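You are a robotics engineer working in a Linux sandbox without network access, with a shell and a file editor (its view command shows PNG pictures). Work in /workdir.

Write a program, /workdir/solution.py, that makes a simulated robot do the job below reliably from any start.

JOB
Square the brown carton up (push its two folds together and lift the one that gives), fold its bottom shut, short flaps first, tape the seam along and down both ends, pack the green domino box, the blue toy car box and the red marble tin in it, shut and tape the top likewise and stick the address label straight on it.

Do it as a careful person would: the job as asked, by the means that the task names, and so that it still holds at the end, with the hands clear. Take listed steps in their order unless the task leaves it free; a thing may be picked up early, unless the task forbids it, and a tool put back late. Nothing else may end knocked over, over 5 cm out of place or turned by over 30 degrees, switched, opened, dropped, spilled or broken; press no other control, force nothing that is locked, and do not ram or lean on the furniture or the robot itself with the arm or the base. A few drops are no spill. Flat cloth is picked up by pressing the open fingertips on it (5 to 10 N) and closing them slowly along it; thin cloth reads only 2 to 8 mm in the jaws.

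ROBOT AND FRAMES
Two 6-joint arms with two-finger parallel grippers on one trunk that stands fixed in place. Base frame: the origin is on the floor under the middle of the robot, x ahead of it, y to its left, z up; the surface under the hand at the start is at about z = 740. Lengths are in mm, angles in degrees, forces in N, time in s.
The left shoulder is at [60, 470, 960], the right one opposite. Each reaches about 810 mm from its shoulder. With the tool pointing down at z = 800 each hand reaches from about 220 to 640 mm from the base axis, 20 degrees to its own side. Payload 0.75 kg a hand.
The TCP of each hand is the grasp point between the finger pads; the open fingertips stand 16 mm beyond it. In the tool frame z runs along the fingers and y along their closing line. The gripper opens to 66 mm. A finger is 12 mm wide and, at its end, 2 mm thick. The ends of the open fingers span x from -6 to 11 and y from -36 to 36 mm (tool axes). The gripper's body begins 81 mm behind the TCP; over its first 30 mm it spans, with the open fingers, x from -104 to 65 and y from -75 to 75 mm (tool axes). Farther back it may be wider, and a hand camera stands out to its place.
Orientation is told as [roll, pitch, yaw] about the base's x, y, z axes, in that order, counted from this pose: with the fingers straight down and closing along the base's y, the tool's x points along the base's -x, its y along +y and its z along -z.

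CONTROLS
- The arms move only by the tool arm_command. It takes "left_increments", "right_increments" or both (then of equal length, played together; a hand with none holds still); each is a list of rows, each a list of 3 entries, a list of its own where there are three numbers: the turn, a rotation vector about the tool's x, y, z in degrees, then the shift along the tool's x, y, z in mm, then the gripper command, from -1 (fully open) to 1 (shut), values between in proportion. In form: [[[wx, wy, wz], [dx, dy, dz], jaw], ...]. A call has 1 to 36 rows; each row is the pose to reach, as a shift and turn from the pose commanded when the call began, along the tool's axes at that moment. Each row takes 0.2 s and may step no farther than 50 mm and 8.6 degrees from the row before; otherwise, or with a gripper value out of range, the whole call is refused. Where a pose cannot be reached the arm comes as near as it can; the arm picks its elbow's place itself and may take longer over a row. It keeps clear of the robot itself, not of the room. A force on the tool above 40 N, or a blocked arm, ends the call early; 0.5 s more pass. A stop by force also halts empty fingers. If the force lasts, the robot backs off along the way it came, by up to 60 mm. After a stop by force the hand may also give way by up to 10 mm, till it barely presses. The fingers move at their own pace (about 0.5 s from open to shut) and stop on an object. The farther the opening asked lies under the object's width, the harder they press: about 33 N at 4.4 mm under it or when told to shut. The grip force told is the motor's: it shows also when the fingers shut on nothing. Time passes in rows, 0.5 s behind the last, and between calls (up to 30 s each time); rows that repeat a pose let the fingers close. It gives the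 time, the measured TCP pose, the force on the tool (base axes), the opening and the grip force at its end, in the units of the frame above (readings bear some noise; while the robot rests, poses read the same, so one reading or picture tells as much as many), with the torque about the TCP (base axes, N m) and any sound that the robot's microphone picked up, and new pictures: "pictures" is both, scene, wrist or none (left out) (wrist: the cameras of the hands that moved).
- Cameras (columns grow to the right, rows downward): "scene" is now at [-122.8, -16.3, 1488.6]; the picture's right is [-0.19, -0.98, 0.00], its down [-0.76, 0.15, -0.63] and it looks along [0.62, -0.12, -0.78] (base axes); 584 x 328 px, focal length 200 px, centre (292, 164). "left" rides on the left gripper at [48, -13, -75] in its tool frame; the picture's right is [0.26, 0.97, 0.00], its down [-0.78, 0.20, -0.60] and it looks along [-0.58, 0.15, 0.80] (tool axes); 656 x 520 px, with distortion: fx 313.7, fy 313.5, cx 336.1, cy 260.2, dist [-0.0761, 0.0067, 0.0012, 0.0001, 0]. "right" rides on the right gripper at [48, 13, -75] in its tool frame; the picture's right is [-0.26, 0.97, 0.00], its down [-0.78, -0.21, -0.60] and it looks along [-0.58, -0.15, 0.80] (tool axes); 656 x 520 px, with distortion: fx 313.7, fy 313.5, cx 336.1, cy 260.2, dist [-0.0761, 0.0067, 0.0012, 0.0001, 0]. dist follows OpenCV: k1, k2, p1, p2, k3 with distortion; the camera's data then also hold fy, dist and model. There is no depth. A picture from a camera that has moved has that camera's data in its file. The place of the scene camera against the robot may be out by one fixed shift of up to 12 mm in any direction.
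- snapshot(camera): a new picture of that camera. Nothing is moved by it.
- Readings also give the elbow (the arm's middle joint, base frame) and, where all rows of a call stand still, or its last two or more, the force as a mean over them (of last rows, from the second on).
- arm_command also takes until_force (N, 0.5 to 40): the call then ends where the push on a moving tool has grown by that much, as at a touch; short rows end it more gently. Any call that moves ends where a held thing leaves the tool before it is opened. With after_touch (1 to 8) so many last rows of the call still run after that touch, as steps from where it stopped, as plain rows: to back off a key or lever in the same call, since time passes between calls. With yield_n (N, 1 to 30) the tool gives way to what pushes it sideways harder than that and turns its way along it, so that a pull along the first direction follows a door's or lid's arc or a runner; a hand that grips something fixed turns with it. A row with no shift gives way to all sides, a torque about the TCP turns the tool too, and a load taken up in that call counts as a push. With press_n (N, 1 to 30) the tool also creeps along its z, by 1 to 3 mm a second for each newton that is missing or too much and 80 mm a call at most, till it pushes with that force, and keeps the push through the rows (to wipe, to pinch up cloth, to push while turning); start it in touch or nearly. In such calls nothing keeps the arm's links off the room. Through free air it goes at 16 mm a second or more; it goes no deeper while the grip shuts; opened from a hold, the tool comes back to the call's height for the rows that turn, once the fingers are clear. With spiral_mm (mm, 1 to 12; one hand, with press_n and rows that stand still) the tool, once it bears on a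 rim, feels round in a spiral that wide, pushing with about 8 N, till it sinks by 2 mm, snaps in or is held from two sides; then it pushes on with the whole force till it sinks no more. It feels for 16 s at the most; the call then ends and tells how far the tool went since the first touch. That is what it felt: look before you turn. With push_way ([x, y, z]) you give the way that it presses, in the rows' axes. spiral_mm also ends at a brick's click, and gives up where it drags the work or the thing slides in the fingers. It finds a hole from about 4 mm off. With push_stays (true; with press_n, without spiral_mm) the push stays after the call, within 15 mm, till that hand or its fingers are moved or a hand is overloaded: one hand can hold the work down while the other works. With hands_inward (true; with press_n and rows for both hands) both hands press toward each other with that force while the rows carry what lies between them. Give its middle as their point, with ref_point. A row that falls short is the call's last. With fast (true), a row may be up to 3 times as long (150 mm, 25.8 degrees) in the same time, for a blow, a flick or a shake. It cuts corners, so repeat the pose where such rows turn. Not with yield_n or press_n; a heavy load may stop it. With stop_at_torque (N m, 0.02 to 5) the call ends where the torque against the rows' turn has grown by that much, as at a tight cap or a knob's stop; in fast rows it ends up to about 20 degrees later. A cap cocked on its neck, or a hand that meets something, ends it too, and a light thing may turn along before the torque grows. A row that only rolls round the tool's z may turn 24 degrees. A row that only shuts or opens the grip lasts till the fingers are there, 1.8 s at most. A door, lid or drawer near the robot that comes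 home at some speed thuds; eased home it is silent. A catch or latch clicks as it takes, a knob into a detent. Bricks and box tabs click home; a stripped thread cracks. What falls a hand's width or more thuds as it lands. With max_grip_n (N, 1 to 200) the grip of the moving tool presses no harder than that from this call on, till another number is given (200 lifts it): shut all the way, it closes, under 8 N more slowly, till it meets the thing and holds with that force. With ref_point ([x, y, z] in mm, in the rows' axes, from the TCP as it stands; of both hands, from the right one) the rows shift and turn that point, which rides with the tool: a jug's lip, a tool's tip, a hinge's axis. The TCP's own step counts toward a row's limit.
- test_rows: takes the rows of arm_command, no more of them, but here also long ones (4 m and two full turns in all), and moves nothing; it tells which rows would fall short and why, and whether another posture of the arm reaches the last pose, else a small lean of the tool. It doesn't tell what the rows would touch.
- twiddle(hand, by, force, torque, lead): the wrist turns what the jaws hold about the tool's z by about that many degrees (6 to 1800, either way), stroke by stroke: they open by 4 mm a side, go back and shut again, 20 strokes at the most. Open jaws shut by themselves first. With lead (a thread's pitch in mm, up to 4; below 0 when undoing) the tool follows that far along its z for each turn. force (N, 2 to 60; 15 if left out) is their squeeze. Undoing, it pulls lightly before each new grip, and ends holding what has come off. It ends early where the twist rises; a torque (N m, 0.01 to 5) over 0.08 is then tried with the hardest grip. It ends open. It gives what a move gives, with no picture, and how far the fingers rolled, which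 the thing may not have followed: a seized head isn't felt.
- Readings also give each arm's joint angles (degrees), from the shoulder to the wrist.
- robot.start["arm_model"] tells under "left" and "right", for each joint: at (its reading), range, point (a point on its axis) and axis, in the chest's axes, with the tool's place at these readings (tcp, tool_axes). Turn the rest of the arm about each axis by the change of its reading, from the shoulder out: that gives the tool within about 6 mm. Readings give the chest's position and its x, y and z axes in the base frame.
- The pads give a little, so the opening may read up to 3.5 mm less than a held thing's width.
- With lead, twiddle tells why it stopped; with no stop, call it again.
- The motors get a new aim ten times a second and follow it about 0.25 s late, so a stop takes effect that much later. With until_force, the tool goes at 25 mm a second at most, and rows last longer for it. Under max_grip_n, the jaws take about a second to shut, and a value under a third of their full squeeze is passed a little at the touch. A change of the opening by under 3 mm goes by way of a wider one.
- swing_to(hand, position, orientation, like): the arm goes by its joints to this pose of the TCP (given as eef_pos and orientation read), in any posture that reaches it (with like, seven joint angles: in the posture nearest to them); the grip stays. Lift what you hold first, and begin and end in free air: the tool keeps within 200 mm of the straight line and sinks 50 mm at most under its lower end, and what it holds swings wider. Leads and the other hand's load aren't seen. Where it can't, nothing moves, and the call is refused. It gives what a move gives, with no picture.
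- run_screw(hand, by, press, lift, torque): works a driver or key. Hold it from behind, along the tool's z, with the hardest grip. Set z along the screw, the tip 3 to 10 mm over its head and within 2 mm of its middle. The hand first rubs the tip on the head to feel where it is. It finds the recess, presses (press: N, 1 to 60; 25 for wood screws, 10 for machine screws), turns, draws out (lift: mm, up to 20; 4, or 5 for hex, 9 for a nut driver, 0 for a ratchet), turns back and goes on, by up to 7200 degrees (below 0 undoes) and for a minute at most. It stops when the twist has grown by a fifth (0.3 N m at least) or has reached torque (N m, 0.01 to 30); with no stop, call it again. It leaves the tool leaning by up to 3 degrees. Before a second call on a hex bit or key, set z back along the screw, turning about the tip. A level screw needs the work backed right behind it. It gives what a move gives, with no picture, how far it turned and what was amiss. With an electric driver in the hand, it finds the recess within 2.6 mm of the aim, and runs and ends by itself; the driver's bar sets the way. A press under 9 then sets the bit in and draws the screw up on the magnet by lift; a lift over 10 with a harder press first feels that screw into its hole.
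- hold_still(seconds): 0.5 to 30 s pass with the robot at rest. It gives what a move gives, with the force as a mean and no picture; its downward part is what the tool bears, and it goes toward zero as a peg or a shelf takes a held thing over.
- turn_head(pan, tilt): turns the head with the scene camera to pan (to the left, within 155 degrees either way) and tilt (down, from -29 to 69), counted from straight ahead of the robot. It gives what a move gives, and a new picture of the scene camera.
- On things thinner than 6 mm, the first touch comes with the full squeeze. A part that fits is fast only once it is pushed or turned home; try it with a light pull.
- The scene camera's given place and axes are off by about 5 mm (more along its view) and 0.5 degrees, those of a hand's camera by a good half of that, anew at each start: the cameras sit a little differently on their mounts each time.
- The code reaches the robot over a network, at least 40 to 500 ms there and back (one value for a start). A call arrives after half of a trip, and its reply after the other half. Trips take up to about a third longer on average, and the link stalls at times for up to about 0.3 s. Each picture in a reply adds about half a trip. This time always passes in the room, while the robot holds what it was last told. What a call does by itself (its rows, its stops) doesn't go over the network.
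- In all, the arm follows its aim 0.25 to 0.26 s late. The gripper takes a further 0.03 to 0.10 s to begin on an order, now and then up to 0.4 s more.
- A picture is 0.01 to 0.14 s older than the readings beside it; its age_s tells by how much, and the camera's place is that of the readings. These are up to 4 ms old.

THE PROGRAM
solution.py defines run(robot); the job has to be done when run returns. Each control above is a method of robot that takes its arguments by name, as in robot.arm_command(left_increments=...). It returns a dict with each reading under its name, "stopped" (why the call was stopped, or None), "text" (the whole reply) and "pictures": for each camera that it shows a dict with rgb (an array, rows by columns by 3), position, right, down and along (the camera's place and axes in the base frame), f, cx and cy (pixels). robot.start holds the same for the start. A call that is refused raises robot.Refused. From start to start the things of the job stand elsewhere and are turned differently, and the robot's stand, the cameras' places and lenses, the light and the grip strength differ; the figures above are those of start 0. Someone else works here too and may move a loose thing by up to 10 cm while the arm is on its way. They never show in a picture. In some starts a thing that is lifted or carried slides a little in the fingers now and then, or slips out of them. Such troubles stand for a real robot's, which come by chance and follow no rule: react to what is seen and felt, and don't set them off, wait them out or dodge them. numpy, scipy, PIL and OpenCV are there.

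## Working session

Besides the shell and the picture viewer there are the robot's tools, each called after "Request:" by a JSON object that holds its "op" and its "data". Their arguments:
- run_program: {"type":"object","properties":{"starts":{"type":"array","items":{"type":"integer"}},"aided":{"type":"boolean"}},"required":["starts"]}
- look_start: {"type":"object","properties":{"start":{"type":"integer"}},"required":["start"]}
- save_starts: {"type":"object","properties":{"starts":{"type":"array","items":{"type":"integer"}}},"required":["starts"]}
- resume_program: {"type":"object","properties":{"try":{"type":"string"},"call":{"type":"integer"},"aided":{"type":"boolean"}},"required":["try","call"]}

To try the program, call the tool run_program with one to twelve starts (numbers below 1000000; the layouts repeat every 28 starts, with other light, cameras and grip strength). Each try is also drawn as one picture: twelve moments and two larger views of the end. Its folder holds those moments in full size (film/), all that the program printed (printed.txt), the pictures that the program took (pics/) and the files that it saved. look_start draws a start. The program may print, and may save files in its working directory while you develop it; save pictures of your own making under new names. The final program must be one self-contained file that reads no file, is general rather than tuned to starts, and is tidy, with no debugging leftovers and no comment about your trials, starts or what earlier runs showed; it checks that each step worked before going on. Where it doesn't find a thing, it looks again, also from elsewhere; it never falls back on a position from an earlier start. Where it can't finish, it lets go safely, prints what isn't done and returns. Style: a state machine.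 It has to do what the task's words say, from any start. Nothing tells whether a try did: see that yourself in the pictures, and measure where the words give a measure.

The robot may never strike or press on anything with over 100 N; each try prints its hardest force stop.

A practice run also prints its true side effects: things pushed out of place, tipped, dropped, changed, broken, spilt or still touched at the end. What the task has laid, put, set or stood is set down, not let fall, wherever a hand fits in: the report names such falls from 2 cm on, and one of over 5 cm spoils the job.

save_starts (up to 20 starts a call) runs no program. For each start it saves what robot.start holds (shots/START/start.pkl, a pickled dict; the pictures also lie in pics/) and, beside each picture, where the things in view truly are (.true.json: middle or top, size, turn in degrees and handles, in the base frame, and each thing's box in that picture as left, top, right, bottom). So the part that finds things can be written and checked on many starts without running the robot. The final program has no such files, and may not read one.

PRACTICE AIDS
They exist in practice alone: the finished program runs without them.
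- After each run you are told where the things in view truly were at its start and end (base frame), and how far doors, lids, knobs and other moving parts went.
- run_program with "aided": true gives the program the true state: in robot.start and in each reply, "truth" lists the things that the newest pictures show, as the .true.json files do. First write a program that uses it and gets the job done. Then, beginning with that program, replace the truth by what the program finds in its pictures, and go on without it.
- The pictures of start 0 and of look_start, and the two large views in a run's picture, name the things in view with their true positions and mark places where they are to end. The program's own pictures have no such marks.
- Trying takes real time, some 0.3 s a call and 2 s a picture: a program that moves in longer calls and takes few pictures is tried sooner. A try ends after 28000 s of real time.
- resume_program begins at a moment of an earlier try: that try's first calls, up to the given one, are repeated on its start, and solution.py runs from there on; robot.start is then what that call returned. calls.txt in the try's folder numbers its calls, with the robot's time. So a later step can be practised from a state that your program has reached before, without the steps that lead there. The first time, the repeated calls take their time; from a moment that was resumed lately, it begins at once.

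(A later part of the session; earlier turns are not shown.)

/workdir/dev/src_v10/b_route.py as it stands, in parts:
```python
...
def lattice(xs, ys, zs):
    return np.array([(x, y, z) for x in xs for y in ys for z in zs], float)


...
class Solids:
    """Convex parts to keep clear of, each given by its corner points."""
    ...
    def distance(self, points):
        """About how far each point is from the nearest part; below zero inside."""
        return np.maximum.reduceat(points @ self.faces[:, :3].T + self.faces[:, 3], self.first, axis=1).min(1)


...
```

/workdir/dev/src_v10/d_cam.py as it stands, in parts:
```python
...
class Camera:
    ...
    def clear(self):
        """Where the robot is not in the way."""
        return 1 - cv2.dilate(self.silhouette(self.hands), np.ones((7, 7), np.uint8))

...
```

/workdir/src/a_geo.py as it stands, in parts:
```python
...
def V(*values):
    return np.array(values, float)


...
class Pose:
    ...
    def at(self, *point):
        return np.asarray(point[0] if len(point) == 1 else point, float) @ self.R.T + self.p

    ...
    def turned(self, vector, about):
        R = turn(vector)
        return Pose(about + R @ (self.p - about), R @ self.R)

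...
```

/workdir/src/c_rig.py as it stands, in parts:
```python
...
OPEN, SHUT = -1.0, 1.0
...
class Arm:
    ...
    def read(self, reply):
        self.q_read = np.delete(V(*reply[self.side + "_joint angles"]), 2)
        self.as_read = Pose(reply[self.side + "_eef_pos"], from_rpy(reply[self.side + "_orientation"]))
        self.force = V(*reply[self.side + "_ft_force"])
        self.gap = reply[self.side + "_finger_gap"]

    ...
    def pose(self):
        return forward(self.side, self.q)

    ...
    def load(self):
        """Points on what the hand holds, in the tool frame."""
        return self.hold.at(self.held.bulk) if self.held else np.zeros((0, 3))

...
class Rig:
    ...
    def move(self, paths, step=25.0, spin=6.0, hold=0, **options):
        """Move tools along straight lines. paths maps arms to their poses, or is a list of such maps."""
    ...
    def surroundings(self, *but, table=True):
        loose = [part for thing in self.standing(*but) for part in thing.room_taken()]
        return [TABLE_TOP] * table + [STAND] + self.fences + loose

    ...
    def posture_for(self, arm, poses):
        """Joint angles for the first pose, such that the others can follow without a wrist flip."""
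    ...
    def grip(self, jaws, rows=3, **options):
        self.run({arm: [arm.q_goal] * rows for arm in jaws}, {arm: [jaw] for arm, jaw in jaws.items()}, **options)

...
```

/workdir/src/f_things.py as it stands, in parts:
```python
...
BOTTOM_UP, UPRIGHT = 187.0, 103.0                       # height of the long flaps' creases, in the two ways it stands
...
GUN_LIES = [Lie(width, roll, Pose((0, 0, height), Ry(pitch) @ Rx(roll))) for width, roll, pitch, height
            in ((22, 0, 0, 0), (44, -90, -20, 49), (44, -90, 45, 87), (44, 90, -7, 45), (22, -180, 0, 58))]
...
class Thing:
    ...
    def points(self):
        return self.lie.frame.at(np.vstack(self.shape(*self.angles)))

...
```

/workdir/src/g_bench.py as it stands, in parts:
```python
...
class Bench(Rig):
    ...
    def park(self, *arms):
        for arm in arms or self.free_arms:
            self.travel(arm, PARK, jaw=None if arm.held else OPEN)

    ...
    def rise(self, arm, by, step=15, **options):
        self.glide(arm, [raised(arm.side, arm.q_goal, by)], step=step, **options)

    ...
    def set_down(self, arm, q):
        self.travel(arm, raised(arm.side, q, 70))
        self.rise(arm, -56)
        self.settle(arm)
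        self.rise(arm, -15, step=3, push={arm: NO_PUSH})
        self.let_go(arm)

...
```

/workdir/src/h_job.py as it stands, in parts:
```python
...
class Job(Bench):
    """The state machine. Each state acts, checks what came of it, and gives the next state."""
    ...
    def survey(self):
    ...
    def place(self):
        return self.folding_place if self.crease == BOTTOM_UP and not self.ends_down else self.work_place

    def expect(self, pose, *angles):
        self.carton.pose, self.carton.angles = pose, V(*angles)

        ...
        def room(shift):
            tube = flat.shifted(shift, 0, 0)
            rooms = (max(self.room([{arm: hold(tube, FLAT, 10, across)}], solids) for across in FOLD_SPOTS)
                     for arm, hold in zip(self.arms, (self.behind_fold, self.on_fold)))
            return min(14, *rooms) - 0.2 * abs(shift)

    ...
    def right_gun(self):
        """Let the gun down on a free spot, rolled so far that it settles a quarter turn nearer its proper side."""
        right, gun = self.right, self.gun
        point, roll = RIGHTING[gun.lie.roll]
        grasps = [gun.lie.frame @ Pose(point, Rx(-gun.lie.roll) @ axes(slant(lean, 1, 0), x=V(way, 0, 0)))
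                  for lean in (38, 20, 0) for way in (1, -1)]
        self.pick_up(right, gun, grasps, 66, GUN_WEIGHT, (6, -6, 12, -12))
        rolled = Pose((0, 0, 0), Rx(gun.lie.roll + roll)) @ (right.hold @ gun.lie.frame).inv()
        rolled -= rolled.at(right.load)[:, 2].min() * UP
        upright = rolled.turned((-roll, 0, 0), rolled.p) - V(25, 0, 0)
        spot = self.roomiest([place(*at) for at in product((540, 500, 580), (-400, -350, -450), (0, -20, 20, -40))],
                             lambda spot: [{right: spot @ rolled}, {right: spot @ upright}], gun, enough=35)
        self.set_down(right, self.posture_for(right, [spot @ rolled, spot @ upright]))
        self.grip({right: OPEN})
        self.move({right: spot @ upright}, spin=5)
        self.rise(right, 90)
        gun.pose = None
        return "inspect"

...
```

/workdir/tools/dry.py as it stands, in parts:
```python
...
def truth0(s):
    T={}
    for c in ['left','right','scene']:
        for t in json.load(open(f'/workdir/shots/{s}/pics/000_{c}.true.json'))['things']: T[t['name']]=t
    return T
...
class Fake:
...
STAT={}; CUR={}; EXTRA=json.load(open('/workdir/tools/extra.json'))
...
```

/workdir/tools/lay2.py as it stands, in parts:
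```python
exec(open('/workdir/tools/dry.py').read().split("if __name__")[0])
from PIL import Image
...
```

Request:
{"op": "run_program", "data": {"starts": [0,8,10,24], "aided": true}}

```text
start 0: the program ran to its end; ended at 371 s after 175 calls; force stops 0; side effects: none; picture: runs/097_start0/film.png
truly, at the start (base frame, mm): brown carton middle [419.0, -63.0, 742.0], turned -74.0 degrees; green domino box middle [451.0, 163.0, 758.0], turned 131.0 degrees; brown carton inside top [376.0, -76.0, 828.0], turned -74.0 degrees; blue toy car box middle [504.0, 304.0, 760.0], turned 11.0 degrees; red marble tin middle [321.0, -396.0, 766.0], turned -101.0 degrees; address label middle [606.0, 181.0, 815.0], turned -103.0 degrees; brown carton back bottom flap middle [377.0, -253.0, 752.0], turned to 0.0 degrees (shut 90.0, open 0.0); brown carton back wall middle [467.0, -226.0, 752.0], turned to 178.0 degrees (shut 90.0, open 0.0); brown carton left wall middle [409.0, -30.0, 749.0], turned to 2.0 degrees (shut 90.0, open 0.0); brown carton left bottom flap middle [323.0, -55.0, 749.0], turned to 0.0 degrees (shut 90.0, open 0.0); brown carton front bottom flap middle [329.0, -90.0, 742.0], turned to 0.0 degrees (shut 90.0, open 0.0); brown carton left top flap middle [496.0, -4.0, 749.0], turned to 0.0 degrees (shut 90.0, open 0.0); brown carton back top flap middle [557.0, -200.0, 752.0], turned to 0.0 degrees (shut 90.0, open 0.0); brown carton front top flap middle [509.0, -37.0, 742.0], turned to 0.0 degrees (shut 90.0, open 0.0); label feeder middle [638.0, 174.0, 777.0], turned -103.0 degrees; red tape gun middle [549.0, -453.0, 769.0], turned -7.0 degrees
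truly, at the end (base frame, mm): brown carton middle [329.0, -127.0, 876.0], turned -38.0 degrees; green domino box middle [451.0, 163.0, 758.0], turned 131.0 degrees; blue toy car box middle [504.0, 304.0, 760.0], turned 11.0 degrees; red marble tin middle [321.0, -396.0, 766.0], turned -101.0 degrees; address label middle [606.0, 181.0, 815.0], turned -103.0 degrees; red tape gun middle [505.0, -376.0, 789.0], turned -21.0 degrees; brown carton right wall middle [481.0, -136.0, 876.0], turned to 87.8 degrees (shut 90.0, open 0.0); brown carton right bottom flap middle [449.0, -109.0, 917.0], turned to 97.9 degrees (shut 90.0, open 0.0); brown carton front bottom flap middle [349.0, -102.0, 957.0], turned to 46.3 degrees (shut 90.0, open 0.0); brown carton right top flap middle [481.0, -137.0, 787.0], turned to -0.0 degrees (shut 90.0, open 0.0); brown carton front top flap middle [330.0, -126.0, 783.0], turned to 1.8 degrees (shut 90.0, open 0.0)
truly, parts that move: brown carton back bottom flap turns from 90 (shut) to 0 (open) degrees: 0 at the start, 0 to 90.5 on the way, 46.7 at the end; brown carton back wall turns from 90 (shut) to 0 (open) degrees: 178 at the start, 45 to 178 on the way, 92.2 at the end; brown carton left wall turns from 90 (shut) to 0 (open) degrees: 2 at the start, 2 to 135 on the way, 87.8 at the end; brown carton left bottom flap turns from 90 (shut) to 0 (open) degrees: 0 at the start, 0 to 164.1 on the way, 96.5 at the end; brown carton front bottom flap turns from 90 (shut) to 0 (open) degrees: 0 at the start, 0 to 90.5 on the way, 46.3 at the end; brown carton left top flap turns from 90 (shut) to 0 (open) degrees: 0 at the start, 0 to 0 on the way, 0 at the end; brown carton back top flap turns from 90 (shut) to 0 (open) degrees: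 0 at the start, -1.1 to 0.9 on the way, -0.1 at the end; brown carton front top flap turns from 90 (shut) to 0 (open) degrees: 0 at the start, 0 to 3.8 on the way, 1.8 at the end

start 8: the program ran to its end; ended at 427 s after 201 calls; force stops 1, the hardest at 40 N; side effects: none; picture: runs/097_start8/film.png
truly, at the start (base frame, mm): brown carton middle [384.0, -123.0, 742.0], turned -91.0 degrees; green domino box middle [378.0, 278.0, 758.0], turned -40.0 degrees; brown carton inside top [339.0, -123.0, 828.0], turned -91.0 degrees; blue toy car box middle [327.0, 170.0, 760.0], turned -7.0 degrees; red marble tin middle [260.0, -470.0, 766.0], turned -90.0 degrees; address label middle [473.0, 140.0, 815.0], turned -90.0 degrees; brown carton back wall middle [382.0, -293.0, 752.0], turned to 178.0 degrees (shut 90.0, open 0.0); brown carton back top flap middle [476.0, -294.0, 752.0], turned to 0.0 degrees (shut 90.0, open 0.0); brown carton back bottom flap middle [289.0, -292.0, 752.0], turned to 0.0 degrees (shut 90.0, open 0.0); label feeder middle [506.0, 140.0, 777.0], turned -90.0 degrees; brown carton front top flap middle [478.0, -124.0, 742.0], turned to 0.0 degrees (shut 90.0, open 0.0); brown carton left wall middle [384.0, -88.0, 749.0], turned to 2.0 degrees (shut 90.0, open 0.0); brown carton left top flap middle [474.0, -89.0, 749.0], turned to 0.0 degrees (shut 90.0, open 0.0); brown carton left bottom flap middle [294.0, -87.0, 749.0], turned to 0.0 degrees (shut 90.0, open 0.0); brown carton front bottom flap middle [290.0, -123.0, 742.0], turned to 0.0 degrees (shut 90.0, open 0.0); red tape gun middle [419.0, -516.0, 769.0], turned 10.0 degrees
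truly, at the end (base frame, mm): brown carton middle [333.0, -133.0, 876.0], turned -36.0 degrees; green domino box middle [378.0, 278.0, 758.0], turned -40.0 degrees; blue toy car box middle [327.0, 170.0, 760.0], turned -7.0 degrees; red marble tin middle [260.0, -470.0, 766.0], turned -90.0 degrees; address label middle [473.0, 140.0, 815.0], turned -90.0 degrees; red tape gun middle [455.0, -426.0, 789.0], turned 28.0 degrees; brown carton right wall middle [484.0, -135.0, 876.0], turned to 88.9 degrees (shut 90.0, open 0.0); brown carton front bottom flap middle [351.0, -107.0, 957.0], turned to 46.6 degrees (shut 90.0, open 0.0); brown carton right bottom flap middle [449.0, -109.0, 921.0], turned to 92.9 degrees (shut 90.0, open 0.0); brown carton right top flap middle [483.0, -135.0, 787.0], turned to -0.0 degrees (shut 90.0, open 0.0); label feeder middle [506.0, 140.0, 777.0], turned -90.0 degrees; brown carton front top flap middle [333.0, -131.0, 783.0], turned to 1.8 degrees (shut 90.0, open 0.0)
truly, parts that move: brown carton back wall turns from 90 (shut) to 0 (open) degrees: 178 at the start, 45 to 178 on the way, 91.1 at the end; brown carton back top flap turns from 90 (shut) to 0 (open) degrees: 0 at the start, -1.8 to 2 on the way, 0.1 at the end; brown carton back bottom flap turns from 90 (shut) to 0 (open) degrees: 0 at the start, 0 to 90.4 on the way, 46.6 at the end; brown carton front top flap turns from 90 (shut) to 0 (open) degrees: 0 at the start, 0 to 2.8 on the way, 1.8 at the end; brown carton left wall turns from 90 (shut) to 0 (open) degrees: 2 at the start, 2 to 135 on the way, 88.9 at the end; brown carton left top flap turns from 90 (shut) to 0 (open) degrees: 0 at the start, 0 to 0 on the way, -0 at the end; brown carton left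 bottom flap turns from 90 (shut) to 0 (open) degrees: 0 at the start, 0 to 151 on the way, 88 at the end; brown carton front bottom flap turns from 90 (shut) to 0 (open) degrees: 0 at the start, 0 to 90.3 on the way, 46.6 at the end

start 10: the program ran to its end; ended at 446 s after 179 calls; force stops 0; side effects: none; picture: runs/097_start10/film.png
truly, at the start (base frame, mm): brown carton middle [450.0, -21.0, 742.0], turned -95.0 degrees; green domino box middle [392.0, 210.0, 758.0], turned 27.0 degrees; brown carton inside top [406.0, -18.0, 828.0], turned -95.0 degrees; blue toy car box middle [395.0, 387.0, 760.0], turned -131.0 degrees; red marble tin middle [406.0, -409.0, 766.0], turned -88.0 degrees; address label middle [605.0, 184.0, 815.0], turned -65.0 degrees; brown carton back bottom flap middle [343.0, -183.0, 752.0], turned to 0.0 degrees (shut 90.0, open 0.0); brown carton left bottom flap middle [363.0, 21.0, 749.0], turned to 0.0 degrees (shut 90.0, open 0.0); brown carton left wall middle [453.0, 14.0, 749.0], turned to 2.0 degrees (shut 90.0, open 0.0); brown carton back wall middle [437.0, -191.0, 752.0], turned to 178.0 degrees (shut 90.0, open 0.0); brown carton front bottom flap middle [356.0, -14.0, 742.0], turned to 0.0 degrees (shut 90.0, open 0.0); label feeder middle [635.0, 198.0, 777.0], turned -65.0 degrees; brown carton left top flap middle [542.0, 7.0, 749.0], turned to 0.0 degrees (shut 90.0, open 0.0); brown carton back top flap middle [530.0, -198.0, 752.0], turned to 0.0 degrees (shut 90.0, open 0.0); brown carton front top flap middle [544.0, -29.0, 742.0], turned to 0.0 degrees (shut 90.0, open 0.0)
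truly, at the end (base frame, mm): brown carton middle [335.0, -136.0, 876.0], turned -35.0 degrees; green domino box middle [392.0, 210.0, 758.0], turned 27.0 degrees; blue toy car box middle [395.0, 387.0, 760.0], turned -131.0 degrees; red marble tin middle [406.0, -409.0, 766.0], turned -88.0 degrees; address label middle [605.0, 184.0, 815.0], turned -65.0 degrees; red tape gun middle [529.0, -373.0, 800.0], turned 0.0 degrees; brown carton front bottom flap middle [353.0, -110.0, 957.0], turned to 46.9 degrees (shut 90.0, open 0.0); brown carton right wall middle [486.0, -136.0, 876.0], turned to 88.7 degrees (shut 90.0, open 0.0); brown carton right bottom flap middle [452.0, -111.0, 918.0], turned to 96.8 degrees (shut 90.0, open 0.0); brown carton right top flap middle [486.0, -137.0, 787.0], turned to -0.0 degrees (shut 90.0, open 0.0); label feeder middle [635.0, 198.0, 777.0], turned -65.0 degrees; brown carton front top flap middle [336.0, -135.0, 783.0], turned to 1.6 degrees (shut 90.0, open 0.0)
truly, parts that move: brown carton back bottom flap turns from 90 (shut) to 0 (open) degrees: 0 at the start, 0 to 90.5 on the way, 46.7 at the end; brown carton left bottom flap turns from 90 (shut) to 0 (open) degrees: 0 at the start, 0 to 157.6 on the way, 94.8 at the end; brown carton left wall turns from 90 (shut) to 0 (open) degrees: 2 at the start, 2 to 135 on the way, 88.7 at the end; brown carton back wall turns from 90 (shut) to 0 (open) degrees: 178 at the start, 45 to 178 on the way, 91.3 at the end; brown carton front bottom flap turns from 90 (shut) to 0 (open) degrees: 0 at the start, 0 to 90.5 on the way, 46.9 at the end; brown carton left top flap turns from 90 (shut) to 0 (open) degrees: 0 at the start, 0 to 0 on the way, 0 at the end; brown carton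 back top flap turns from 90 (shut) to 0 (open) degrees: 0 at the start, -0.8 to 2.3 on the way, 0.4 at the end; brown carton front top flap turns from 90 (shut) to 0 (open) degrees: 0 at the start, -0.4 to 2.9 on the way, 1.6 at the end

start 24: the program ran to its end; ended at 470 s after 228 calls; force stops 1, the hardest at 40 N; side effects: none; picture: runs/097_start24/film.png
truly, at the start (base frame, mm): brown carton middle [410.0, -173.0, 742.0], turned -78.0 degrees; green domino box middle [337.0, 189.0, 758.0], turned 91.0 degrees; brown carton inside top [366.0, -182.0, 828.0], turned -78.0 degrees; blue toy car box middle [245.0, 227.0, 760.0], turned -74.0 degrees; red marble tin middle [249.0, -373.0, 766.0], turned -83.0 degrees; address label middle [481.0, 166.0, 815.0], turned -106.0 degrees; label feeder middle [513.0, 156.0, 777.0], turned -106.0 degrees; brown carton left wall middle [403.0, -139.0, 749.0], turned to 2.0 degrees (shut 90.0, open 0.0); brown carton left bottom flap middle [315.0, -157.0, 749.0], turned to 0.0 degrees (shut 90.0, open 0.0); brown carton left top flap middle [491.0, -121.0, 749.0], turned to 0.0 degrees (shut 90.0, open 0.0); brown carton back bottom flap middle [352.0, -358.0, 752.0], turned to 0.0 degrees (shut 90.0, open 0.0); brown carton back wall middle [444.0, -340.0, 752.0], turned to 178.0 degrees (shut 90.0, open 0.0); brown carton front bottom flap middle [318.0, -192.0, 742.0], turned to 0.0 degrees (shut 90.0, open 0.0); brown carton front top flap middle [502.0, -154.0, 742.0], turned to 0.0 degrees (shut 90.0, open 0.0); brown carton back top flap middle [536.0, -321.0, 752.0], turned to 0.0 degrees (shut 90.0, open 0.0); red tape gun middle [509.0, -516.0, 769.0], turned -8.0 degrees
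truly, at the end (base frame, mm): brown carton middle [326.0, -133.0, 876.0], turned -39.0 degrees; green domino box middle [337.0, 189.0, 758.0], turned 91.0 degrees; blue toy car box middle [245.0, 227.0, 760.0], turned -74.0 degrees; red marble tin middle [249.0, -373.0, 766.0], turned -83.0 degrees; address label middle [481.0, 166.0, 815.0], turned -106.0 degrees; red tape gun middle [326.0, -509.0, 789.0], turned 7.0 degrees; brown carton back bottom flap middle [422.0, -27.0, 957.0], turned to 46.4 degrees (shut 90.0, open 0.0); brown carton left bottom flap middle [322.0, -19.0, 921.0], turned to 92.4 degrees (shut 90.0, open 0.0); brown carton front bottom flap middle [346.0, -109.0, 957.0], turned to 46.4 degrees (shut 90.0, open 0.0); brown carton left wall middle [290.0, 10.0, 876.0], turned to 87.7 degrees (shut 90.0, open 0.0); brown carton right wall middle [478.0, -145.0, 876.0], turned to 87.7 degrees (shut 90.0, open 0.0); brown carton back wall middle [442.0, -3.0, 876.0], turned to 92.3 degrees (shut 90.0, open 0.0); brown carton right bottom flap middle [446.0, -117.0, 919.0], turned to 95.3 degrees (shut 90.0, open 0.0); brown carton right top flap middle [478.0, -145.0, 787.0], turned to 0.0 degrees (shut 90.0, open 0.0); leaflet middle [747.0, -199.0, 873.0], turned -95.0 degrees; brown carton front top flap middle [327.0, -132.0, 783.0], turned to 0.6 degrees (shut 90.0, open 0.0)
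truly, parts that move: brown carton left wall turns from 90 (shut) to 0 (open) degrees: 2 at the start, 2 to 135 on the way, 87.7 at the end; brown carton left bottom flap turns from 90 (shut) to 0 (open) degrees: 0 at the start, 0 to 156 on the way, 92.4 at the end; brown carton left top flap turns from 90 (shut) to 0 (open) degrees: 0 at the start, 0 to 0 on the way, 0 at the end; brown carton back bottom flap turns from 90 (shut) to 0 (open) degrees: 0 at the start, 0 to 90.5 on the way, 46.4 at the end; brown carton back wall turns from 90 (shut) to 0 (open) degrees: 178 at the start, 45 to 178 on the way, 92.3 at the end; brown carton front bottom flap turns from 90 (shut) to 0 (open) degrees: 0 at the start, 0 to 90.4 on the way, 46.4 at the end; brown carton front top flap turns from 90 (shut) to 0 (open) degrees: 0 at the start, 0 to 2.1 on the way, 0.6 at the end; brown carton back top flap turns from 90 (shut) to 0 (open) degrees: 0 at the start, -0.5 to 2.4 on the way, 1.5 at the end
```

```bash
cd /workdir && tools/gl 097 0 8 10 24; python3 - <<'E'
import pickle,numpy as np
np.set_printoptions(precision=0,suppress=True,linewidth=200)
for s in (8,24):
    D=pickle.load(open('/workdir/runs/097_start%d/dev.pk'%s,'rb'))
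    for t in D['trace']:
        if t['where'].startswith('right_gun') and t['name']!='snapshot':
            a=t['arms']['right']; print(t['n'],t['where'][15:],a['q'],a['force'],a['gap'])
E
```

```text
--- 0
#154 t325 TIP from 0 by -80 [ 549. -453. 769.] -7.0 0
#154 t325 == right_gun
#160 t336 has_moved tape gun q0.63 s0.85 d [-7 0 0] [ 0 0 -1] err [8 7 0]
#168 t354 let go, gap 22.0 F [-10.1 -4.1 5.1] model [ 558. -427. 805.] [ 561. -421. 805.] -38.0 80
 if self.spot(thing, scene or self.picture()):
 ~~~~~~~~~^^^^^^^^^^^^^^^^^^^^^^^^^^^^^^^^
 File "solution.py", line 1227, in spot
 match = search(thing, camera, self.in_the_way(thing))
 File "solution.py", line 2326, in search
 DEV.setdefault('sr', []).append('%.2f' % m[0] + '(%.1f)' % m[1] * (m[1] < .7 and m[0] > .5))
 ~~~~~~~~~~~~~~~~^~~~~~~~~~~~~~~~~~~~~~~~~~~
TypeError: can't multiply sequence by non-int of type 'numpy.bool'
#175 t371 end
--- 8
#175 t375 TIP from 0 by -80 [ 419. -516. 769.] 10.0 0
#175 t375 == right_gun
#183 t390 has_moved tape gun q0.92 s0.87 d [-1 0 0] [0 0 0] err [1 1 0]
#194 t411 let go, gap 21.9 F [-4.2 -2.3 6.8] model [ 491. -423. 807.] [ 493. -420. 806.] 20.0 79
 if self.spot(thing, scene or self.picture()):
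 ~~~~~~~~~^^^^^^^^^^^^^^^^^^^^^^^^^^^^^^^^
 File "solution.py", line 1227, in spot
 match = search(thing, camera, self.in_the_way(thing))
 File "solution.py", line 2326, in search
 DEV.setdefault('sr', []).append('%.2f' % m[0] + '(%.1f)' % m[1] * (m[1] < .7 and m[0] > .5))
 ~~~~~~~~~~~~~~~~^~~~~~~~~~~~~~~~~~~~~~~~~~~
TypeError: can't multiply sequence by non-int of type 'numpy.bool'
#201 t427 end
--- 10
#155 t367 TIP from 0 by -80 [ 634. -414. 769.] 16.0 0
#155 t367 == right_gun
#162 t389 has_moved tape gun q0.84 s0.98 d [ 0 -1 0] [0 0 0] err [0 1 0]
#172 t424 let go, gap 21.7 F [-6.1 -3.3 7.1] model [ 540. -371. 807.] [ 543. -380. 807.] -11.0 80
 if self.spot(thing, scene or self.picture()):
 ~~~~~~~~~^^^^^^^^^^^^^^^^^^^^^^^^^^^^^^^^
 File "solution.py", line 1227, in spot
 match = search(thing, camera, self.in_the_way(thing))
 File "solution.py", line 2326, in search
 DEV.setdefault('sr', []).append('%.2f' % m[0] + '(%.1f)' % m[1] * (m[1] < .7 and m[0] > .5))
 ~~~~~~~~~~~~~~~~^~~~~~~~~~~~~~~~~~~~~~~~~~~
TypeError: can't multiply sequence by non-int of type 'numpy.bool'
#179 t445 end
--- 24
#182 t374 TIP from 0 by -80 [ 509. -516. 769.] -8.0 0
#182 t374 == right_gun
#189 t385 has_moved tape gun q0.86 s0.90 d [0 0 0] [0 0 0] err [-4 0 0]
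#200 t410 let go, gap 22.0 F [-4.6 -2.5 7.4] model [ 491. -373. 808.] [ 490. -372. 806.] 20.0 79
hold_shut: the right hand cannot reach [ 437. -403. 821.]
#202 t414 == recover
#210 t431 == shift
#226 t466 == hold_shut
ile "solution.py", line 1253, in locate
 self.spot(thing, camera)
 ~~~~~~~~~^^^^^^^^^^^^^^^
 File "solution.py", line 1227, in spot
 match = search(thing, camera, self.in_the_way(thing))
 File "solution.py", line 2326, in search
 DEV.setdefault('sr', []).append('%.2f' % m[0] + '(%.1f)' % m[1] * (m[1] < .7 and m[0] > .5))
 ~~~~~~~~~~~~~~~~^~~~~~~~~~~~~~~~~~~~~~~~~~~
TypeError: can't multiply sequence by non-int of type 'numpy.bool'
#228 t470 end
176 pick_up>locate [-12.   7. 107.   4.  73. -30.] [-2. -1. -2.] 65.8
178 pick_up>travel [-24.   8. 153. -44. -30.  11.] [-4.  2.  1.] 65.8
179 pick_up>travel [-24.   8. 153. -45. -30.  12.] [-0. -0. -3.] 65.8
180 pick_up>glide [-24.   9. 152. -43. -30.  11.] [-4.  2.  1.] 65.8
181 pick_up>settle [-24.   9. 152. -45. -30.  12.] [ 2. -1. -2.] 65.8
182 pick_up>settle [-24.   8. 152. -43. -30.  10.] [-0.  0.  1.] 65.8
184 pick_up>glide [-24.  23. 147. -43. -30.  11.] [-6.  2. 10.] 65.8
185 pick_up>settle [-24.  23. 147. -44. -30.  12.] [-4. -1.  7.] 65.6
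186 pick_up>settle [-24.  23. 147. -45. -30.  12.] [-3. -0.  7.] 65.9
187 pick_up>grip [-24.  23. 147. -44. -30.  12.] [-3.  0.  6.] 22.1
188 pick_up>rise [-24.  19. 149. -44. -30.  11.] [  3.  -2. -11.] 22.1
189 pick_up>glide [-24.   8. 153. -44. -30.  10.] [ 4. -3. -9.] 22.1
190 set_down>travel [ 29.  28. 139.  62. -79. -89.] [ 0.  0. -4.] 21.9
191 set_down>rise [ 29.  39. 136.  62. -80. -89.] [-4. -1. -0.] 21.9
192 set_down>settle [ 29.  39. 136.  61. -80. -88.] [ 0. -1. -6.] 21.9
193 set_down>rise [ 29.  41. 135.  61. -80. -86.] [-4. -2.  7.] 21.9
195 set_down>let_go [ 29.  41. 134.  61. -80. -87.] [-3. -1.  2.] 34.0
196 grip>run [ 29.  41. 134.  61. -79. -87.] [-2. -1.  1.] 65.9
197 move>run [ -6.  12. 140. -67. -17.  46.] [-5.  1.  2.] 65.9
198 rise>glide [ -6.  -5. 144. -69. -17.  48.] [ 5. -1. -2.] 65.9
183 pick_up>locate [ -9.  23.  83.   4.  80. -26.] [-3.  0. -1.] 65.9
185 pick_up>travel [ -8.  15. 138.  -2. -18.   1.] [ 0. -0.  0.] 65.9
186 pick_up>glide [ -8.  16. 137.  -1. -18.   1.] [-4.  1.  3.] 65.9
187 pick_up>settle [ -8.  16. 137.  -3. -18.   2.] [1. 0. 0.] 65.9
188 pick_up>settle [ -8.  15. 137.  -1. -18.   1.] [ 1. -1.  0.] 65.9
190 pick_up>glide [ -8.  27. 132.  -2. -17.   1.] [-9. -0.  9.] 65.8
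191 pick_up>settle [ -9.  27. 132.  -3. -18.   2.] [-2.  0.  6.] 65.6
192 pick_up>settle [ -9.  27. 132.  -2. -18.   1.] [ 0. -0.  5.] 66.0
193 pick_up>grip [ -9.  27. 133.  -3. -18.   2.] [ 4. -1.  4.] 22.0
194 pick_up>rise [ -8.  24. 134.  -2. -18.   0.] [  4.  -2. -11.] 22.0
195 pick_up>glide [ -8.  15. 138.  -3. -18.   1.] [ 5. -2. -9.] 22.0
196 set_down>travel [ 18.   4. 148. -95.  68.  73.] [ 5.  2. -8.] 22.0
197 set_down>travel [  38.   29.  134. -109.   79.   87.] [-2. -1. -4.] 22.0
198 set_down>rise [  38.   39.  131. -109.   79.   87.] [-4. -3. -0.] 22.0
199 set_down>rise [  38.   41.  129. -109.   79.   88.] [-5. -2.  7.] 22.0
201 set_down>let_go [  38.   41.  129. -109.   79.   88.] [ 1.  0. -1.] 34.1
202 grip>run [  38.   41.  129. -109.   79.   88.] [ 1.  1. -2.] 66.1
```

```bash
cd /workdir && grep -h -B3 -A3 "passed its limit" runs/097_start{8,24}/printed.txt | cut -c1-170; grep -c "passed its limit" runs/09[0-6]*/printed.txt | grep -v ":0"; sed -n 60,140p tools/dry.py
```

```text
#70 t148 == square [ 384 -127] -91 [9] | truth [ 383 -125  742] yaw -91.0 tilt 0 bw=171 lw=9 rw=9
#74 t155    has_moved carton q0.88 s0.78 d [3 3 0] [0 0 0] [9]
#87 t174    confirm carton q0.81 s0.76 d [-2  4  0] [0 0 0] [87]
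#89 t178    ! square:1656 bear_down>press stopped in row 6 (left hand): the force on the tool passed its limit at 40 N (the readings are from after the stop); the command
square: stopped in row 6 (left hand): the force on the tool passed its limit at 40 N (the readings are from after the stop); the commanded pose is now the measured one
#89 t178 == recover [ 387 -247] -91 [87] | truth [ 379 -242  742] yaw -91.0 tilt 0 bw=94 lw=86 rw=86
#101 t199    confirm carton q0.91 s0.87 d [-74  -5   0] [0 0 0] [30]
#101 t199 == square [ 384 -173] -92 [30] | truth [ 381 -169  742] yaw -91.0 tilt 0 bw=151 ft=0 lw=29 rw=29
--
#82 t162    confirm carton q0.93 s0.89 d [-2  8  0] [ 0  0 -2] [9]
#82 t162 == square [ 423 -149] -82 [9] | truth [ 418 -148  742] yaw -81.0 tilt 0 bw=172 lw=8 rw=8
#88 t172    has_moved carton q0.93 s0.76 d [3 3 0] [0 0 0] [9]
#93 t180    ! square:1651 lift_fold>press stopped in row 6 (left hand): the force on the tool passed its limit at 40 N (the readings are from after the stop); the command
square: stopped in row 6 (left hand): the force on the tool passed its limit at 40 N (the readings are from after the stop); the commanded pose is now the measured one
#93 t180 == recover [ 423 -149] -82 [9] | truth [ 419 -148  742] yaw -82.0 tilt 0 bw=171 lw=9 rw=9
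#105 t201    confirm carton q0.92 s0.88 d [0 0 0] [0 0 0] [10]
#105 t201 == square [ 424 -149] -82 [10] | truth [ 419 -148  742] yaw -82.0 tilt 0 bw=170 lw=10 rw=10
runs/092_start124/printed.txt:1
runs/096_start0/printed.txt:6
runs/096_start10/printed.txt:6
runs/096_start24/printed.txt:4
runs/096_start8/printed.txt:2
        self.robot.gap[arm.side]=max(g,arm.held.lie.width if arm.held else t[0].lie.width if t else 0)
    n=len(r); self.robot.rows+=n; old={a:a.q_goal for a in rows}
    for i in range(n-1,-1,-3):
        for a in rows: a.q_goal=rows[a][i].q
        for a in rows: note(self,a,[rows[a][i].q])
    return _send(self, rows, options)
def swing(self, arm, q, *a): self.robot.q[arm.side]=q; return _swing(self, arm, q, *a)
def picture(self, arm=None): self.robot.pics+=1; return Cam()
Rig.send=send; Rig.swing=swing; Rig.picture=picture
def fit(thing,*a,**k): thing.pose=thing.pose+0; return Match(1.,1.)
def search(thing,*a,**k):
    if 'level' in k: thing.pose=CUR['job'].carton.pose+105*UP; return Match(1.,1.)
    t=CUR['T'].get(NAMES[thing.name]) or EXTRA.get(str(CUR['s']),{}).get(thing.name) or (dict(centre=[569,-466,0],yaw=10) if thing.name=='tape gun' else dict(centre=[505,-45],yaw=-90))
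    thing.pose=Pose(V(*t['centre'][:2],740),Rz(t['yaw']))
    if thing.name in eval(os.environ.get('PUT','{}')): x,y,a=eval(os.environ['PUT'])[thing.name]; thing.pose=place(x,y,a)
    return Match(1.,1.)
_lc=Job.look_at_carton
def look_at_carton(self):
    if abs(self.carton.pose.yaw-self.work_place.yaw-7)<.1: self.carton.pose=self.work_place
    if CUR.get('pert') and self.carton.shape is not lying_carton and not CUR.pop('shifted',0):
        d=CUR['pert']; self.carton.pose=place(*(self.place.p[:2]+d[:2]),self.place.yaw+d[2])
    _lc(self)
_sh=Job.shift
def shift(self):
    CUR['shifted']=1; return _sh(self)
Job.shift=shift
Job.look_at_carton=look_at_carton
_ch=Job.check_hold
def check_hold(self,arm,*v):
    if arm.held is self.gun and os.environ.get('DROOP'):
        G=arm.hold; arm.hold=G.turned(float(os.environ['DROOP'])*G.R[:,1],np.zeros(3))
    else: _ch(self,arm,*v)
Job.check_hold=check_hold
_do=Job.draw_out
def draw_out(self,arm,thing,g):
    a=thing.pose; _do(self,arm,thing,g); print("draw",CUR["s"],thing.name,(thing.pose.p-a.p)[:2],round(wrap(thing.pose.yaw-a.yaw)),round(max(self.room([{arm:thing.pose@x}],Solids(self.surroundings(thing,table=False))) for x in g)))
Job.draw_out=draw_out
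Job.calibrate=lambda self:'survey'
def recover(self):
    if not os.environ.get("PERT") or self.attempt>1: raise SystemExit
    return "inspect"
Job.recover=recover
if __name__=='__main__':
  import multiprocessing as mp, time
  args=[a for a in sys.argv[1:] if a.isdigit()]
  for a in sys.argv[1:]:
    if a.startswith('stop='): setattr(Job,a[5:],lambda self:'done')
  PERTS=eval(os.environ.get('PERT','[None]'))
  def one(a):
    k,s=divmod(a,100)
    STAT.clear(); CUR.clear(); CUR.update(s=s,id=a,pert=PERTS[k],T=truth0(s)); r=Fake(s); job=CUR['job']=Job(r); t0=time.process_time()
    try: job.work('calibrate')
    except SystemExit: print('  ^ start',s,PERTS[k])
    if args and not PERTS[0]: print(s,'calls',r.calls,'rows',r.rows,'pics',r.pics,'time %.0f'%(r.rows*.2+r.calls*.9+r.pics*2),'cpu %.0f'%(time.process_time()-t0))
    return {k:STAT[k] for k in CUR.get('bad',{})}
  res=mp.Pool(2).map(one,[100*k+s for s in list(map(int,args)) or range(28) for k in range(len(PERTS))],1); LINES=''.join(open(f).read() for f in sorted(glob.glob('/workdir/src/[a-y]_*.py'))).split('\n')
  for key in dict.fromkeys(k for r in res for k in r):
    v=sorted(r[key] for r in res if key in r); print(*key,' '.join('%.0f@%d'%x[:2] for x in v[:6]),'(%d)'%len(v),'|',LINES[v[0][2]-1].strip()[:60])
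```

```bash
cd /workdir && python3 - <<'E'
import pickle,numpy as np,glob
np.set_printoptions(precision=0,suppress=True,linewidth=200)
for r,s,lo,hi in ((97,8,83,90),(97,24,89,94),(96,8,83,92),(95,24,70,100)):
    D=pickle.load(open('/workdir/runs/0%d_start%d/dev.pk'%(r,s),'rb')); print(r,s)
    for t in D['trace']:
        if lo<=t['n']<=hi and t['name']!='snapshot' and t['where'].startswith('square') and (r==97 or 'press' in t['where']):
            a=t['arms']['left'];b=t['arms']['right']; print(t['n'],t['where'][7:],a['q'],(a['q']-a['goal']).round(1).tolist(),'F',a['force'],'P',a['push'],'R',b['force'])
E
```

```text
97 8
83 1651 lift_fold>move [ 55.  52.  67.  15.  47. -45.] [0.6, 0.4, -0.3, 0.0, 0.2, 0.1] F [ 4. -1. -4.] P [-0. -9.  0.] R [ 0. -4. -3.]
84 1651 lift_fold>move [ 55.  53.  67.  20.  43. -49.] [0.5, 0.3, 0.2, -0.2, -0.2, 0.4] F [-6. 12.  0.] P [-0. -6.  0.] R [-0. -4. -3.]
85 1651 lift_fold>move [ 54.  54.  68.  35.  35. -62.] [0.2, 0.7, 0.2, -0.7, -0.2, 0.3] F [ 2.  1. -2.] P [-0. -4.  0.] R [ 0. -4.  0.]
86 1651 lift_fold>move [ 54.  58.  68.  68.  30. -92.] [-0.1, 0.4, 0.2, -0.4, -0.1, 0.2] F [-5.  9.  2.] P [-0. -3.  0.] R [ 0. -1. -4.]
88 1655 press>run [ 54.  58.  68.  69.  29. -92.] [-0.2, 0.5, 0.1, 0.1, -0.2, -0.6] F [0. 0. 0.] P [ 0. -0.  0.] R [ 0. -2. -3.]
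89 1656 bear_down>press [ 53.  58.  68.  68.  29. -92.] [-0.5, 0.9, 0.1, -0.4, -0.2, -0.2] F [-1.  2.  0.] P [ 0. -0.  0.] R [ 0. -0.  5.]
97 24
89 1651 lift_fold>move [ 52.  54.  63.   9.  52. -35.] [0.0, -0.3, -0.0, 0.3, 0.7, -0.4] F [-10.  11.   9.] P [0. 0. 0.] R [ 0. -0.  3.]
90 1651 lift_fold>settle [ 52.  54.  63.   9.  52. -35.] [0.0, -0.3, -0.1, 0.3, 0.7, -0.4] F [-6.  7.  8.] P [0. 0. 0.] R [-0.  0. -2.]
91 1651 lift_fold>settle [ 52.  54.  63.   9.  52. -35.] [0.0, -0.2, -0.1, 0.3, 0.7, -0.4] F [-5.  7.  8.] P [0. 0. 0.] R [ 0.  0. -2.]
92 1651 lift_fold>move [ 53.  57.  58.   8.  54. -33.] [-0.1, -0.3, -0.0, -0.5, 0.7, 0.2] F [-8. 14.  7.] P [0. 0. 0.] R [ 6. -5. -3.]
93 1651 lift_fold>press [ 53.  57.  57.   8.  55. -33.] [-0.2, 0.1, -1.0, -0.4, 1.1, 0.3] F [ 3. -4.  2.] P [  3. -20.  -7.] R [-0. -1. -0.]
96 8
92 1653 press>run [ 54.  57.  69.  70.  29. -93.] [-0.2, 0.3, 0.2, 0.2, -0.2, -0.4] F [-2.  5.  1.] P [0. 0. 0.] R [-1. -2. -2.]
95 24
94 1649 lift_fold>press [ 53.  56.  58.   8.  53. -33.] [-0.2, -0.0, -0.5, -0.5, 0.3, 0.3] F [-1. 21. 14.] P [  3. -20.  -7.] R [  3. -22.   1.]
```

```bash
cd /workdir && python3 - <<'E'
s=open('src/h_job.py').read()
a=s.index('        upright = rolled.turned'); b=s.index('        self.rise(right, 90)')
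s=s[:a]+'''        way_out = [rolled.turned((-t * roll, 0, 0), rolled.p) - V(25 * t, 0, 0) for t in np.linspace(0, 1, 6)]
        spot = self.roomiest([place(*at) for at in product((560, 600, 520), (-400, -350, -450), (0, -20, 20, -40))],
                             lambda spot: [{right: spot @ pose} for pose in way_out], gun, enough=30)
        way_out = [spot @ pose for pose in way_out]
        self.set_down(right, self.posture_for(right, way_out))
        self.grip({right: OPEN})
        self.move({right: way_out}, spin=5)
'''+s[b:]
open('src/h_job.py','w').write(s)
E
sed -i "s/\* (m\[1\] < .7 and m\[0\] > .5)/* bool(m[1] < .7 and m[0] > .5)/" dev/x46.py
cat > tools/dry_gun.py <<'E'
import sys
src=open('/workdir/tools/dry.py').read(); exec(src[:src.index("if __name__")])
import multiprocessing as mp
_ro=Job.roomiest
def roomiest(self,options,stages_of,thing,enough=15.,table=False):
    o=_ro(self,options,stages_of,thing,enough,table); CUR.setdefault('rooms',[]).append(round(self.room(stages_of(o),Solids(self.surroundings(thing,table=table)))))
    if isinstance(o,Pose): CUR['spot']=o
    return o
Job.roomiest=roomiest
def one(a):
    rnd=np.random.default_rng(a); s=a%28
    STAT.clear(); CUR.clear(); CUR.update(s=s,id=a,pert=None,T=truth0(s)); r=Fake(s); job=CUR['job']=Job(r)
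    job.park(); job.survey(); job.carton.shape=partial(standing_carton,BOTTOM_UP); job.expect(job.work_place,2,95,95,48,48); g=job.gun
    g.lie=GUN_LIES[1+a//28%4]; S=Solids(job.surroundings(g,table=False))
    while True:
        g.pose=place(rnd.uniform(420,620),rnd.uniform(-480,-230),rnd.uniform(-60,200))
        if S.distance(g.pose.at(lattice(*np.linspace(g.points.min(0),g.points.max(0),8).T))).min()>0: break
    txt='%d lie%d %s %d'%(a,1+a//28%4,g.pose.p[:2],g.pose.yaw)
    try:
        def work(): job.right_gun()
        work(); txt+=' -> %s %d'%(CUR['spot'].p[:2],CUR['spot'].yaw)
    except Trouble as t: txt+=' FAIL %s'%t
    return txt+' rooms %s '%CUR.get('rooms')+' '.join('%s %.0f'%(k[2],STAT[k][0]) for k in CUR.get('bad',{}))
if __name__=='__main__':
    res=mp.Pool(2).map(one,range(0,112,int(sys.argv[1])),1); print('\n'.join(res)); print(sum('FAIL' in r for r in res),'of',len(res))
E
time python3 tools/dry_gun.py 3
```

```text
multiprocessing.pool.RemoteTraceback: 
"""
Traceback (most recent call last):
  File "/workdir/tools/dry_gun.py", line 13, in one
    job.park(); job.survey(); job.carton.shape=partial(standing_carton,BOTTOM_UP); job.expect(job.work_place,2,95,95,48,48); g=job.gun
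    ~~~~~~~~^^
  File "all", line 1181, in park
  File "all", line 616, in travel
  File "all", line 578, in glide
  File "all", line 497, in run
  File "<string>", line 64, in send
  File "<string>", line 37, in note
IndexError: list index out of range
"""

The above exception was the direct cause of the following exception:

Traceback (most recent call last):
  File "/workdir/tools/dry_gun.py", line 25, in <module>
    res=mp.Pool(2).map(one,range(0,112,int(sys.argv[1])),1); print('\n'.join(res)); print(sum('FAIL' in r for r in res),'of',len(res))
IndexError: list index out of range

real	0m1.227s
user	0m1.222s
sys	0m0.222s
```

```bash
cd /workdir && sed -i 's/^    job.park(); job.survey(); job.carton/    def work(): job.park(); job.survey()\n    work(); job.carton/' tools/dry_gun.py && time python3 tools/dry_gun.py 3
```

```text
0 lie1 [ 547. -413.] -49 -> [ 520. -400.] -20 rooms [23, 13] tape gun 0
3 lie1 [ 536. -456.] 52 -> [ 560. -450.] 20 rooms [33, 25] tape gun -1
6 lie1 [ 555. -398.] 116 -> [ 560. -450.] 20 rooms [61, 28] tape gun 2
9 lie1 [ 594. -408.] 96 -> [ 520. -450.] 20 rooms [34, 28] tape gun -1
12 lie1 [ 554. -451.] 173 -> [ 560. -450.] 20 rooms [15, 35] tape gun -2
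15 lie1 [ 559. -276.] 29 -> [ 560. -450.] 20 rooms [25, 25] tape gun -1
18 lie1 [ 500. -301.] 13 -> [ 560. -450.] 20 rooms [23, 25] tape gun -1
21 lie1 [ 576. -329.] 124 -> [ 560. -450.] 20 rooms [75, 35] tape gun -2
24 lie1 [ 486. -379.] 89 -> [ 520. -400.] -40 rooms [109, 25] tape gun -1
27 lie1 [ 560. -402.] -28 -> [ 560. -400.] -40 rooms [43, 23] tape gun -1
30 lie2 [ 467. -373.] -36 -> [ 520. -400.] -40 rooms [67, 30] 
33 lie2 [ 509. -338.] 176 -> [ 520. -400.] -40 rooms [83, 25] 
36 lie2 [ 456. -380.] 172 -> [ 520. -400.] -40 rooms [74, 25] 
39 lie2 [ 520. -345.] -24 -> [ 520. -450.] 20 rooms [57, 28] 
42 lie2 [ 575. -370.] 163 -> [ 560. -400.] -40 rooms [95, 23] 
45 lie2 [ 535. -348.] 138 -> [ 520. -400.] -40 rooms [90, 31] 
48 lie2 [ 498. -331.] 73 -> [ 520. -450.] 20 rooms [59, 28] 
51 lie2 [ 465. -283.] -3 -> [ 520. -450.] 20 rooms [13, 31] 
54 lie2 [ 464. -350.] -39 -> [ 560. -450.] 20 rooms [55, 25] 
57 lie3 [ 557. -363.] 158 -> [ 560. -400.] -40 rooms [41, 23] tape gun -1
60 lie3 [ 618. -264.] 83 -> [ 600. -450.] -40 rooms [37, 20] res 2 tape gun -4
63 lie3 [ 521. -430.] -15 -> [ 560. -450.] -40 rooms [34, 42] tape gun -3
66 lie3 [ 448. -297.] 0 -> [ 560. -450.] 0 rooms [13, 28] tape gun -0
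69 lie3 [ 529. -371.] -57 -> [ 560. -400.] -40 rooms [19, 30] tape gun -2
72 lie3 [ 588. -478.] 0 -> [ 560. -450.] -40 rooms [17, 37] tape gun -4
75 lie3 [ 463. -442.] 112 -> [ 600. -450.] -40 rooms [55, 39] tape gun -4
78 lie3 [ 504. -251.] 74 -> [ 560. -450.] -40 rooms [66, 34] tape gun -4
81 lie3 [ 542. -369.] 70 -> [ 600. -400.] -40 rooms [25, 20] tape gun -4
84 lie4 [ 597. -423.] 131 -> [ 520. -400.] 20 rooms [15, 12] 
87 lie4 [ 528. -354.] 130 -> [ 560. -450.] 20 rooms [41, 20] 
90 lie4 [ 560. -266.] 48 -> [ 560. -450.] 20 rooms [29, 18] 
93 lie4 [ 450. -306.] 161 -> [ 560. -450.] 20 rooms [29, 18] 
96 lie4 [ 566. -297.] 82 -> [ 520. -450.] 20 rooms [45, 22] 
99 lie4 [ 614. -326.] 87 -> [ 560. -450.] 20 rooms [74, 18] 
102 lie4 [ 452. -334.] 154 -> [ 560. -450.] 20 rooms [21, 18] 
105 lie4 [ 597. -345.] 99 -> [ 560. -450.] 20 rooms [58, 18] 
108 lie4 [ 490. -420.] -40 -> [ 520. -400.] 20 rooms [56, 13] 
111 lie4 [ 460. -395.] 126 -> [ 600. -400.] 20 rooms [46, 12] q5 8
0 of 38
real	0m19.310s
user	0m36.329s
sys	0m0.459s
```

```bash
cd /workdir && cat dev/x46.py | head -12; tools/mk stop=tape x=x46.py
```

```text
RECOVERS = 2
_hs = Job.hold_shut
_search = search
def search(thing, camera, *a, **k):
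    m = _search(thing, camera, *a, **k)
    if thing.has_fallen:
        DEV.setdefault('sr', []).append('%.2f' % m[0] + '(%.1f)' % m[1] * bool(m[1] < .7 and m[0] > .5))
        if thing.lie is thing.lies[-1]: log('   search', PICS[camera.n]['name'], ' '.join(DEV.pop('sr')))
    return m
def gun_truth():
    t = SEEN.get('red tape gun'); return np.round(t['centre']), t['yaw'], t['tilt']
built 14:26:21
```

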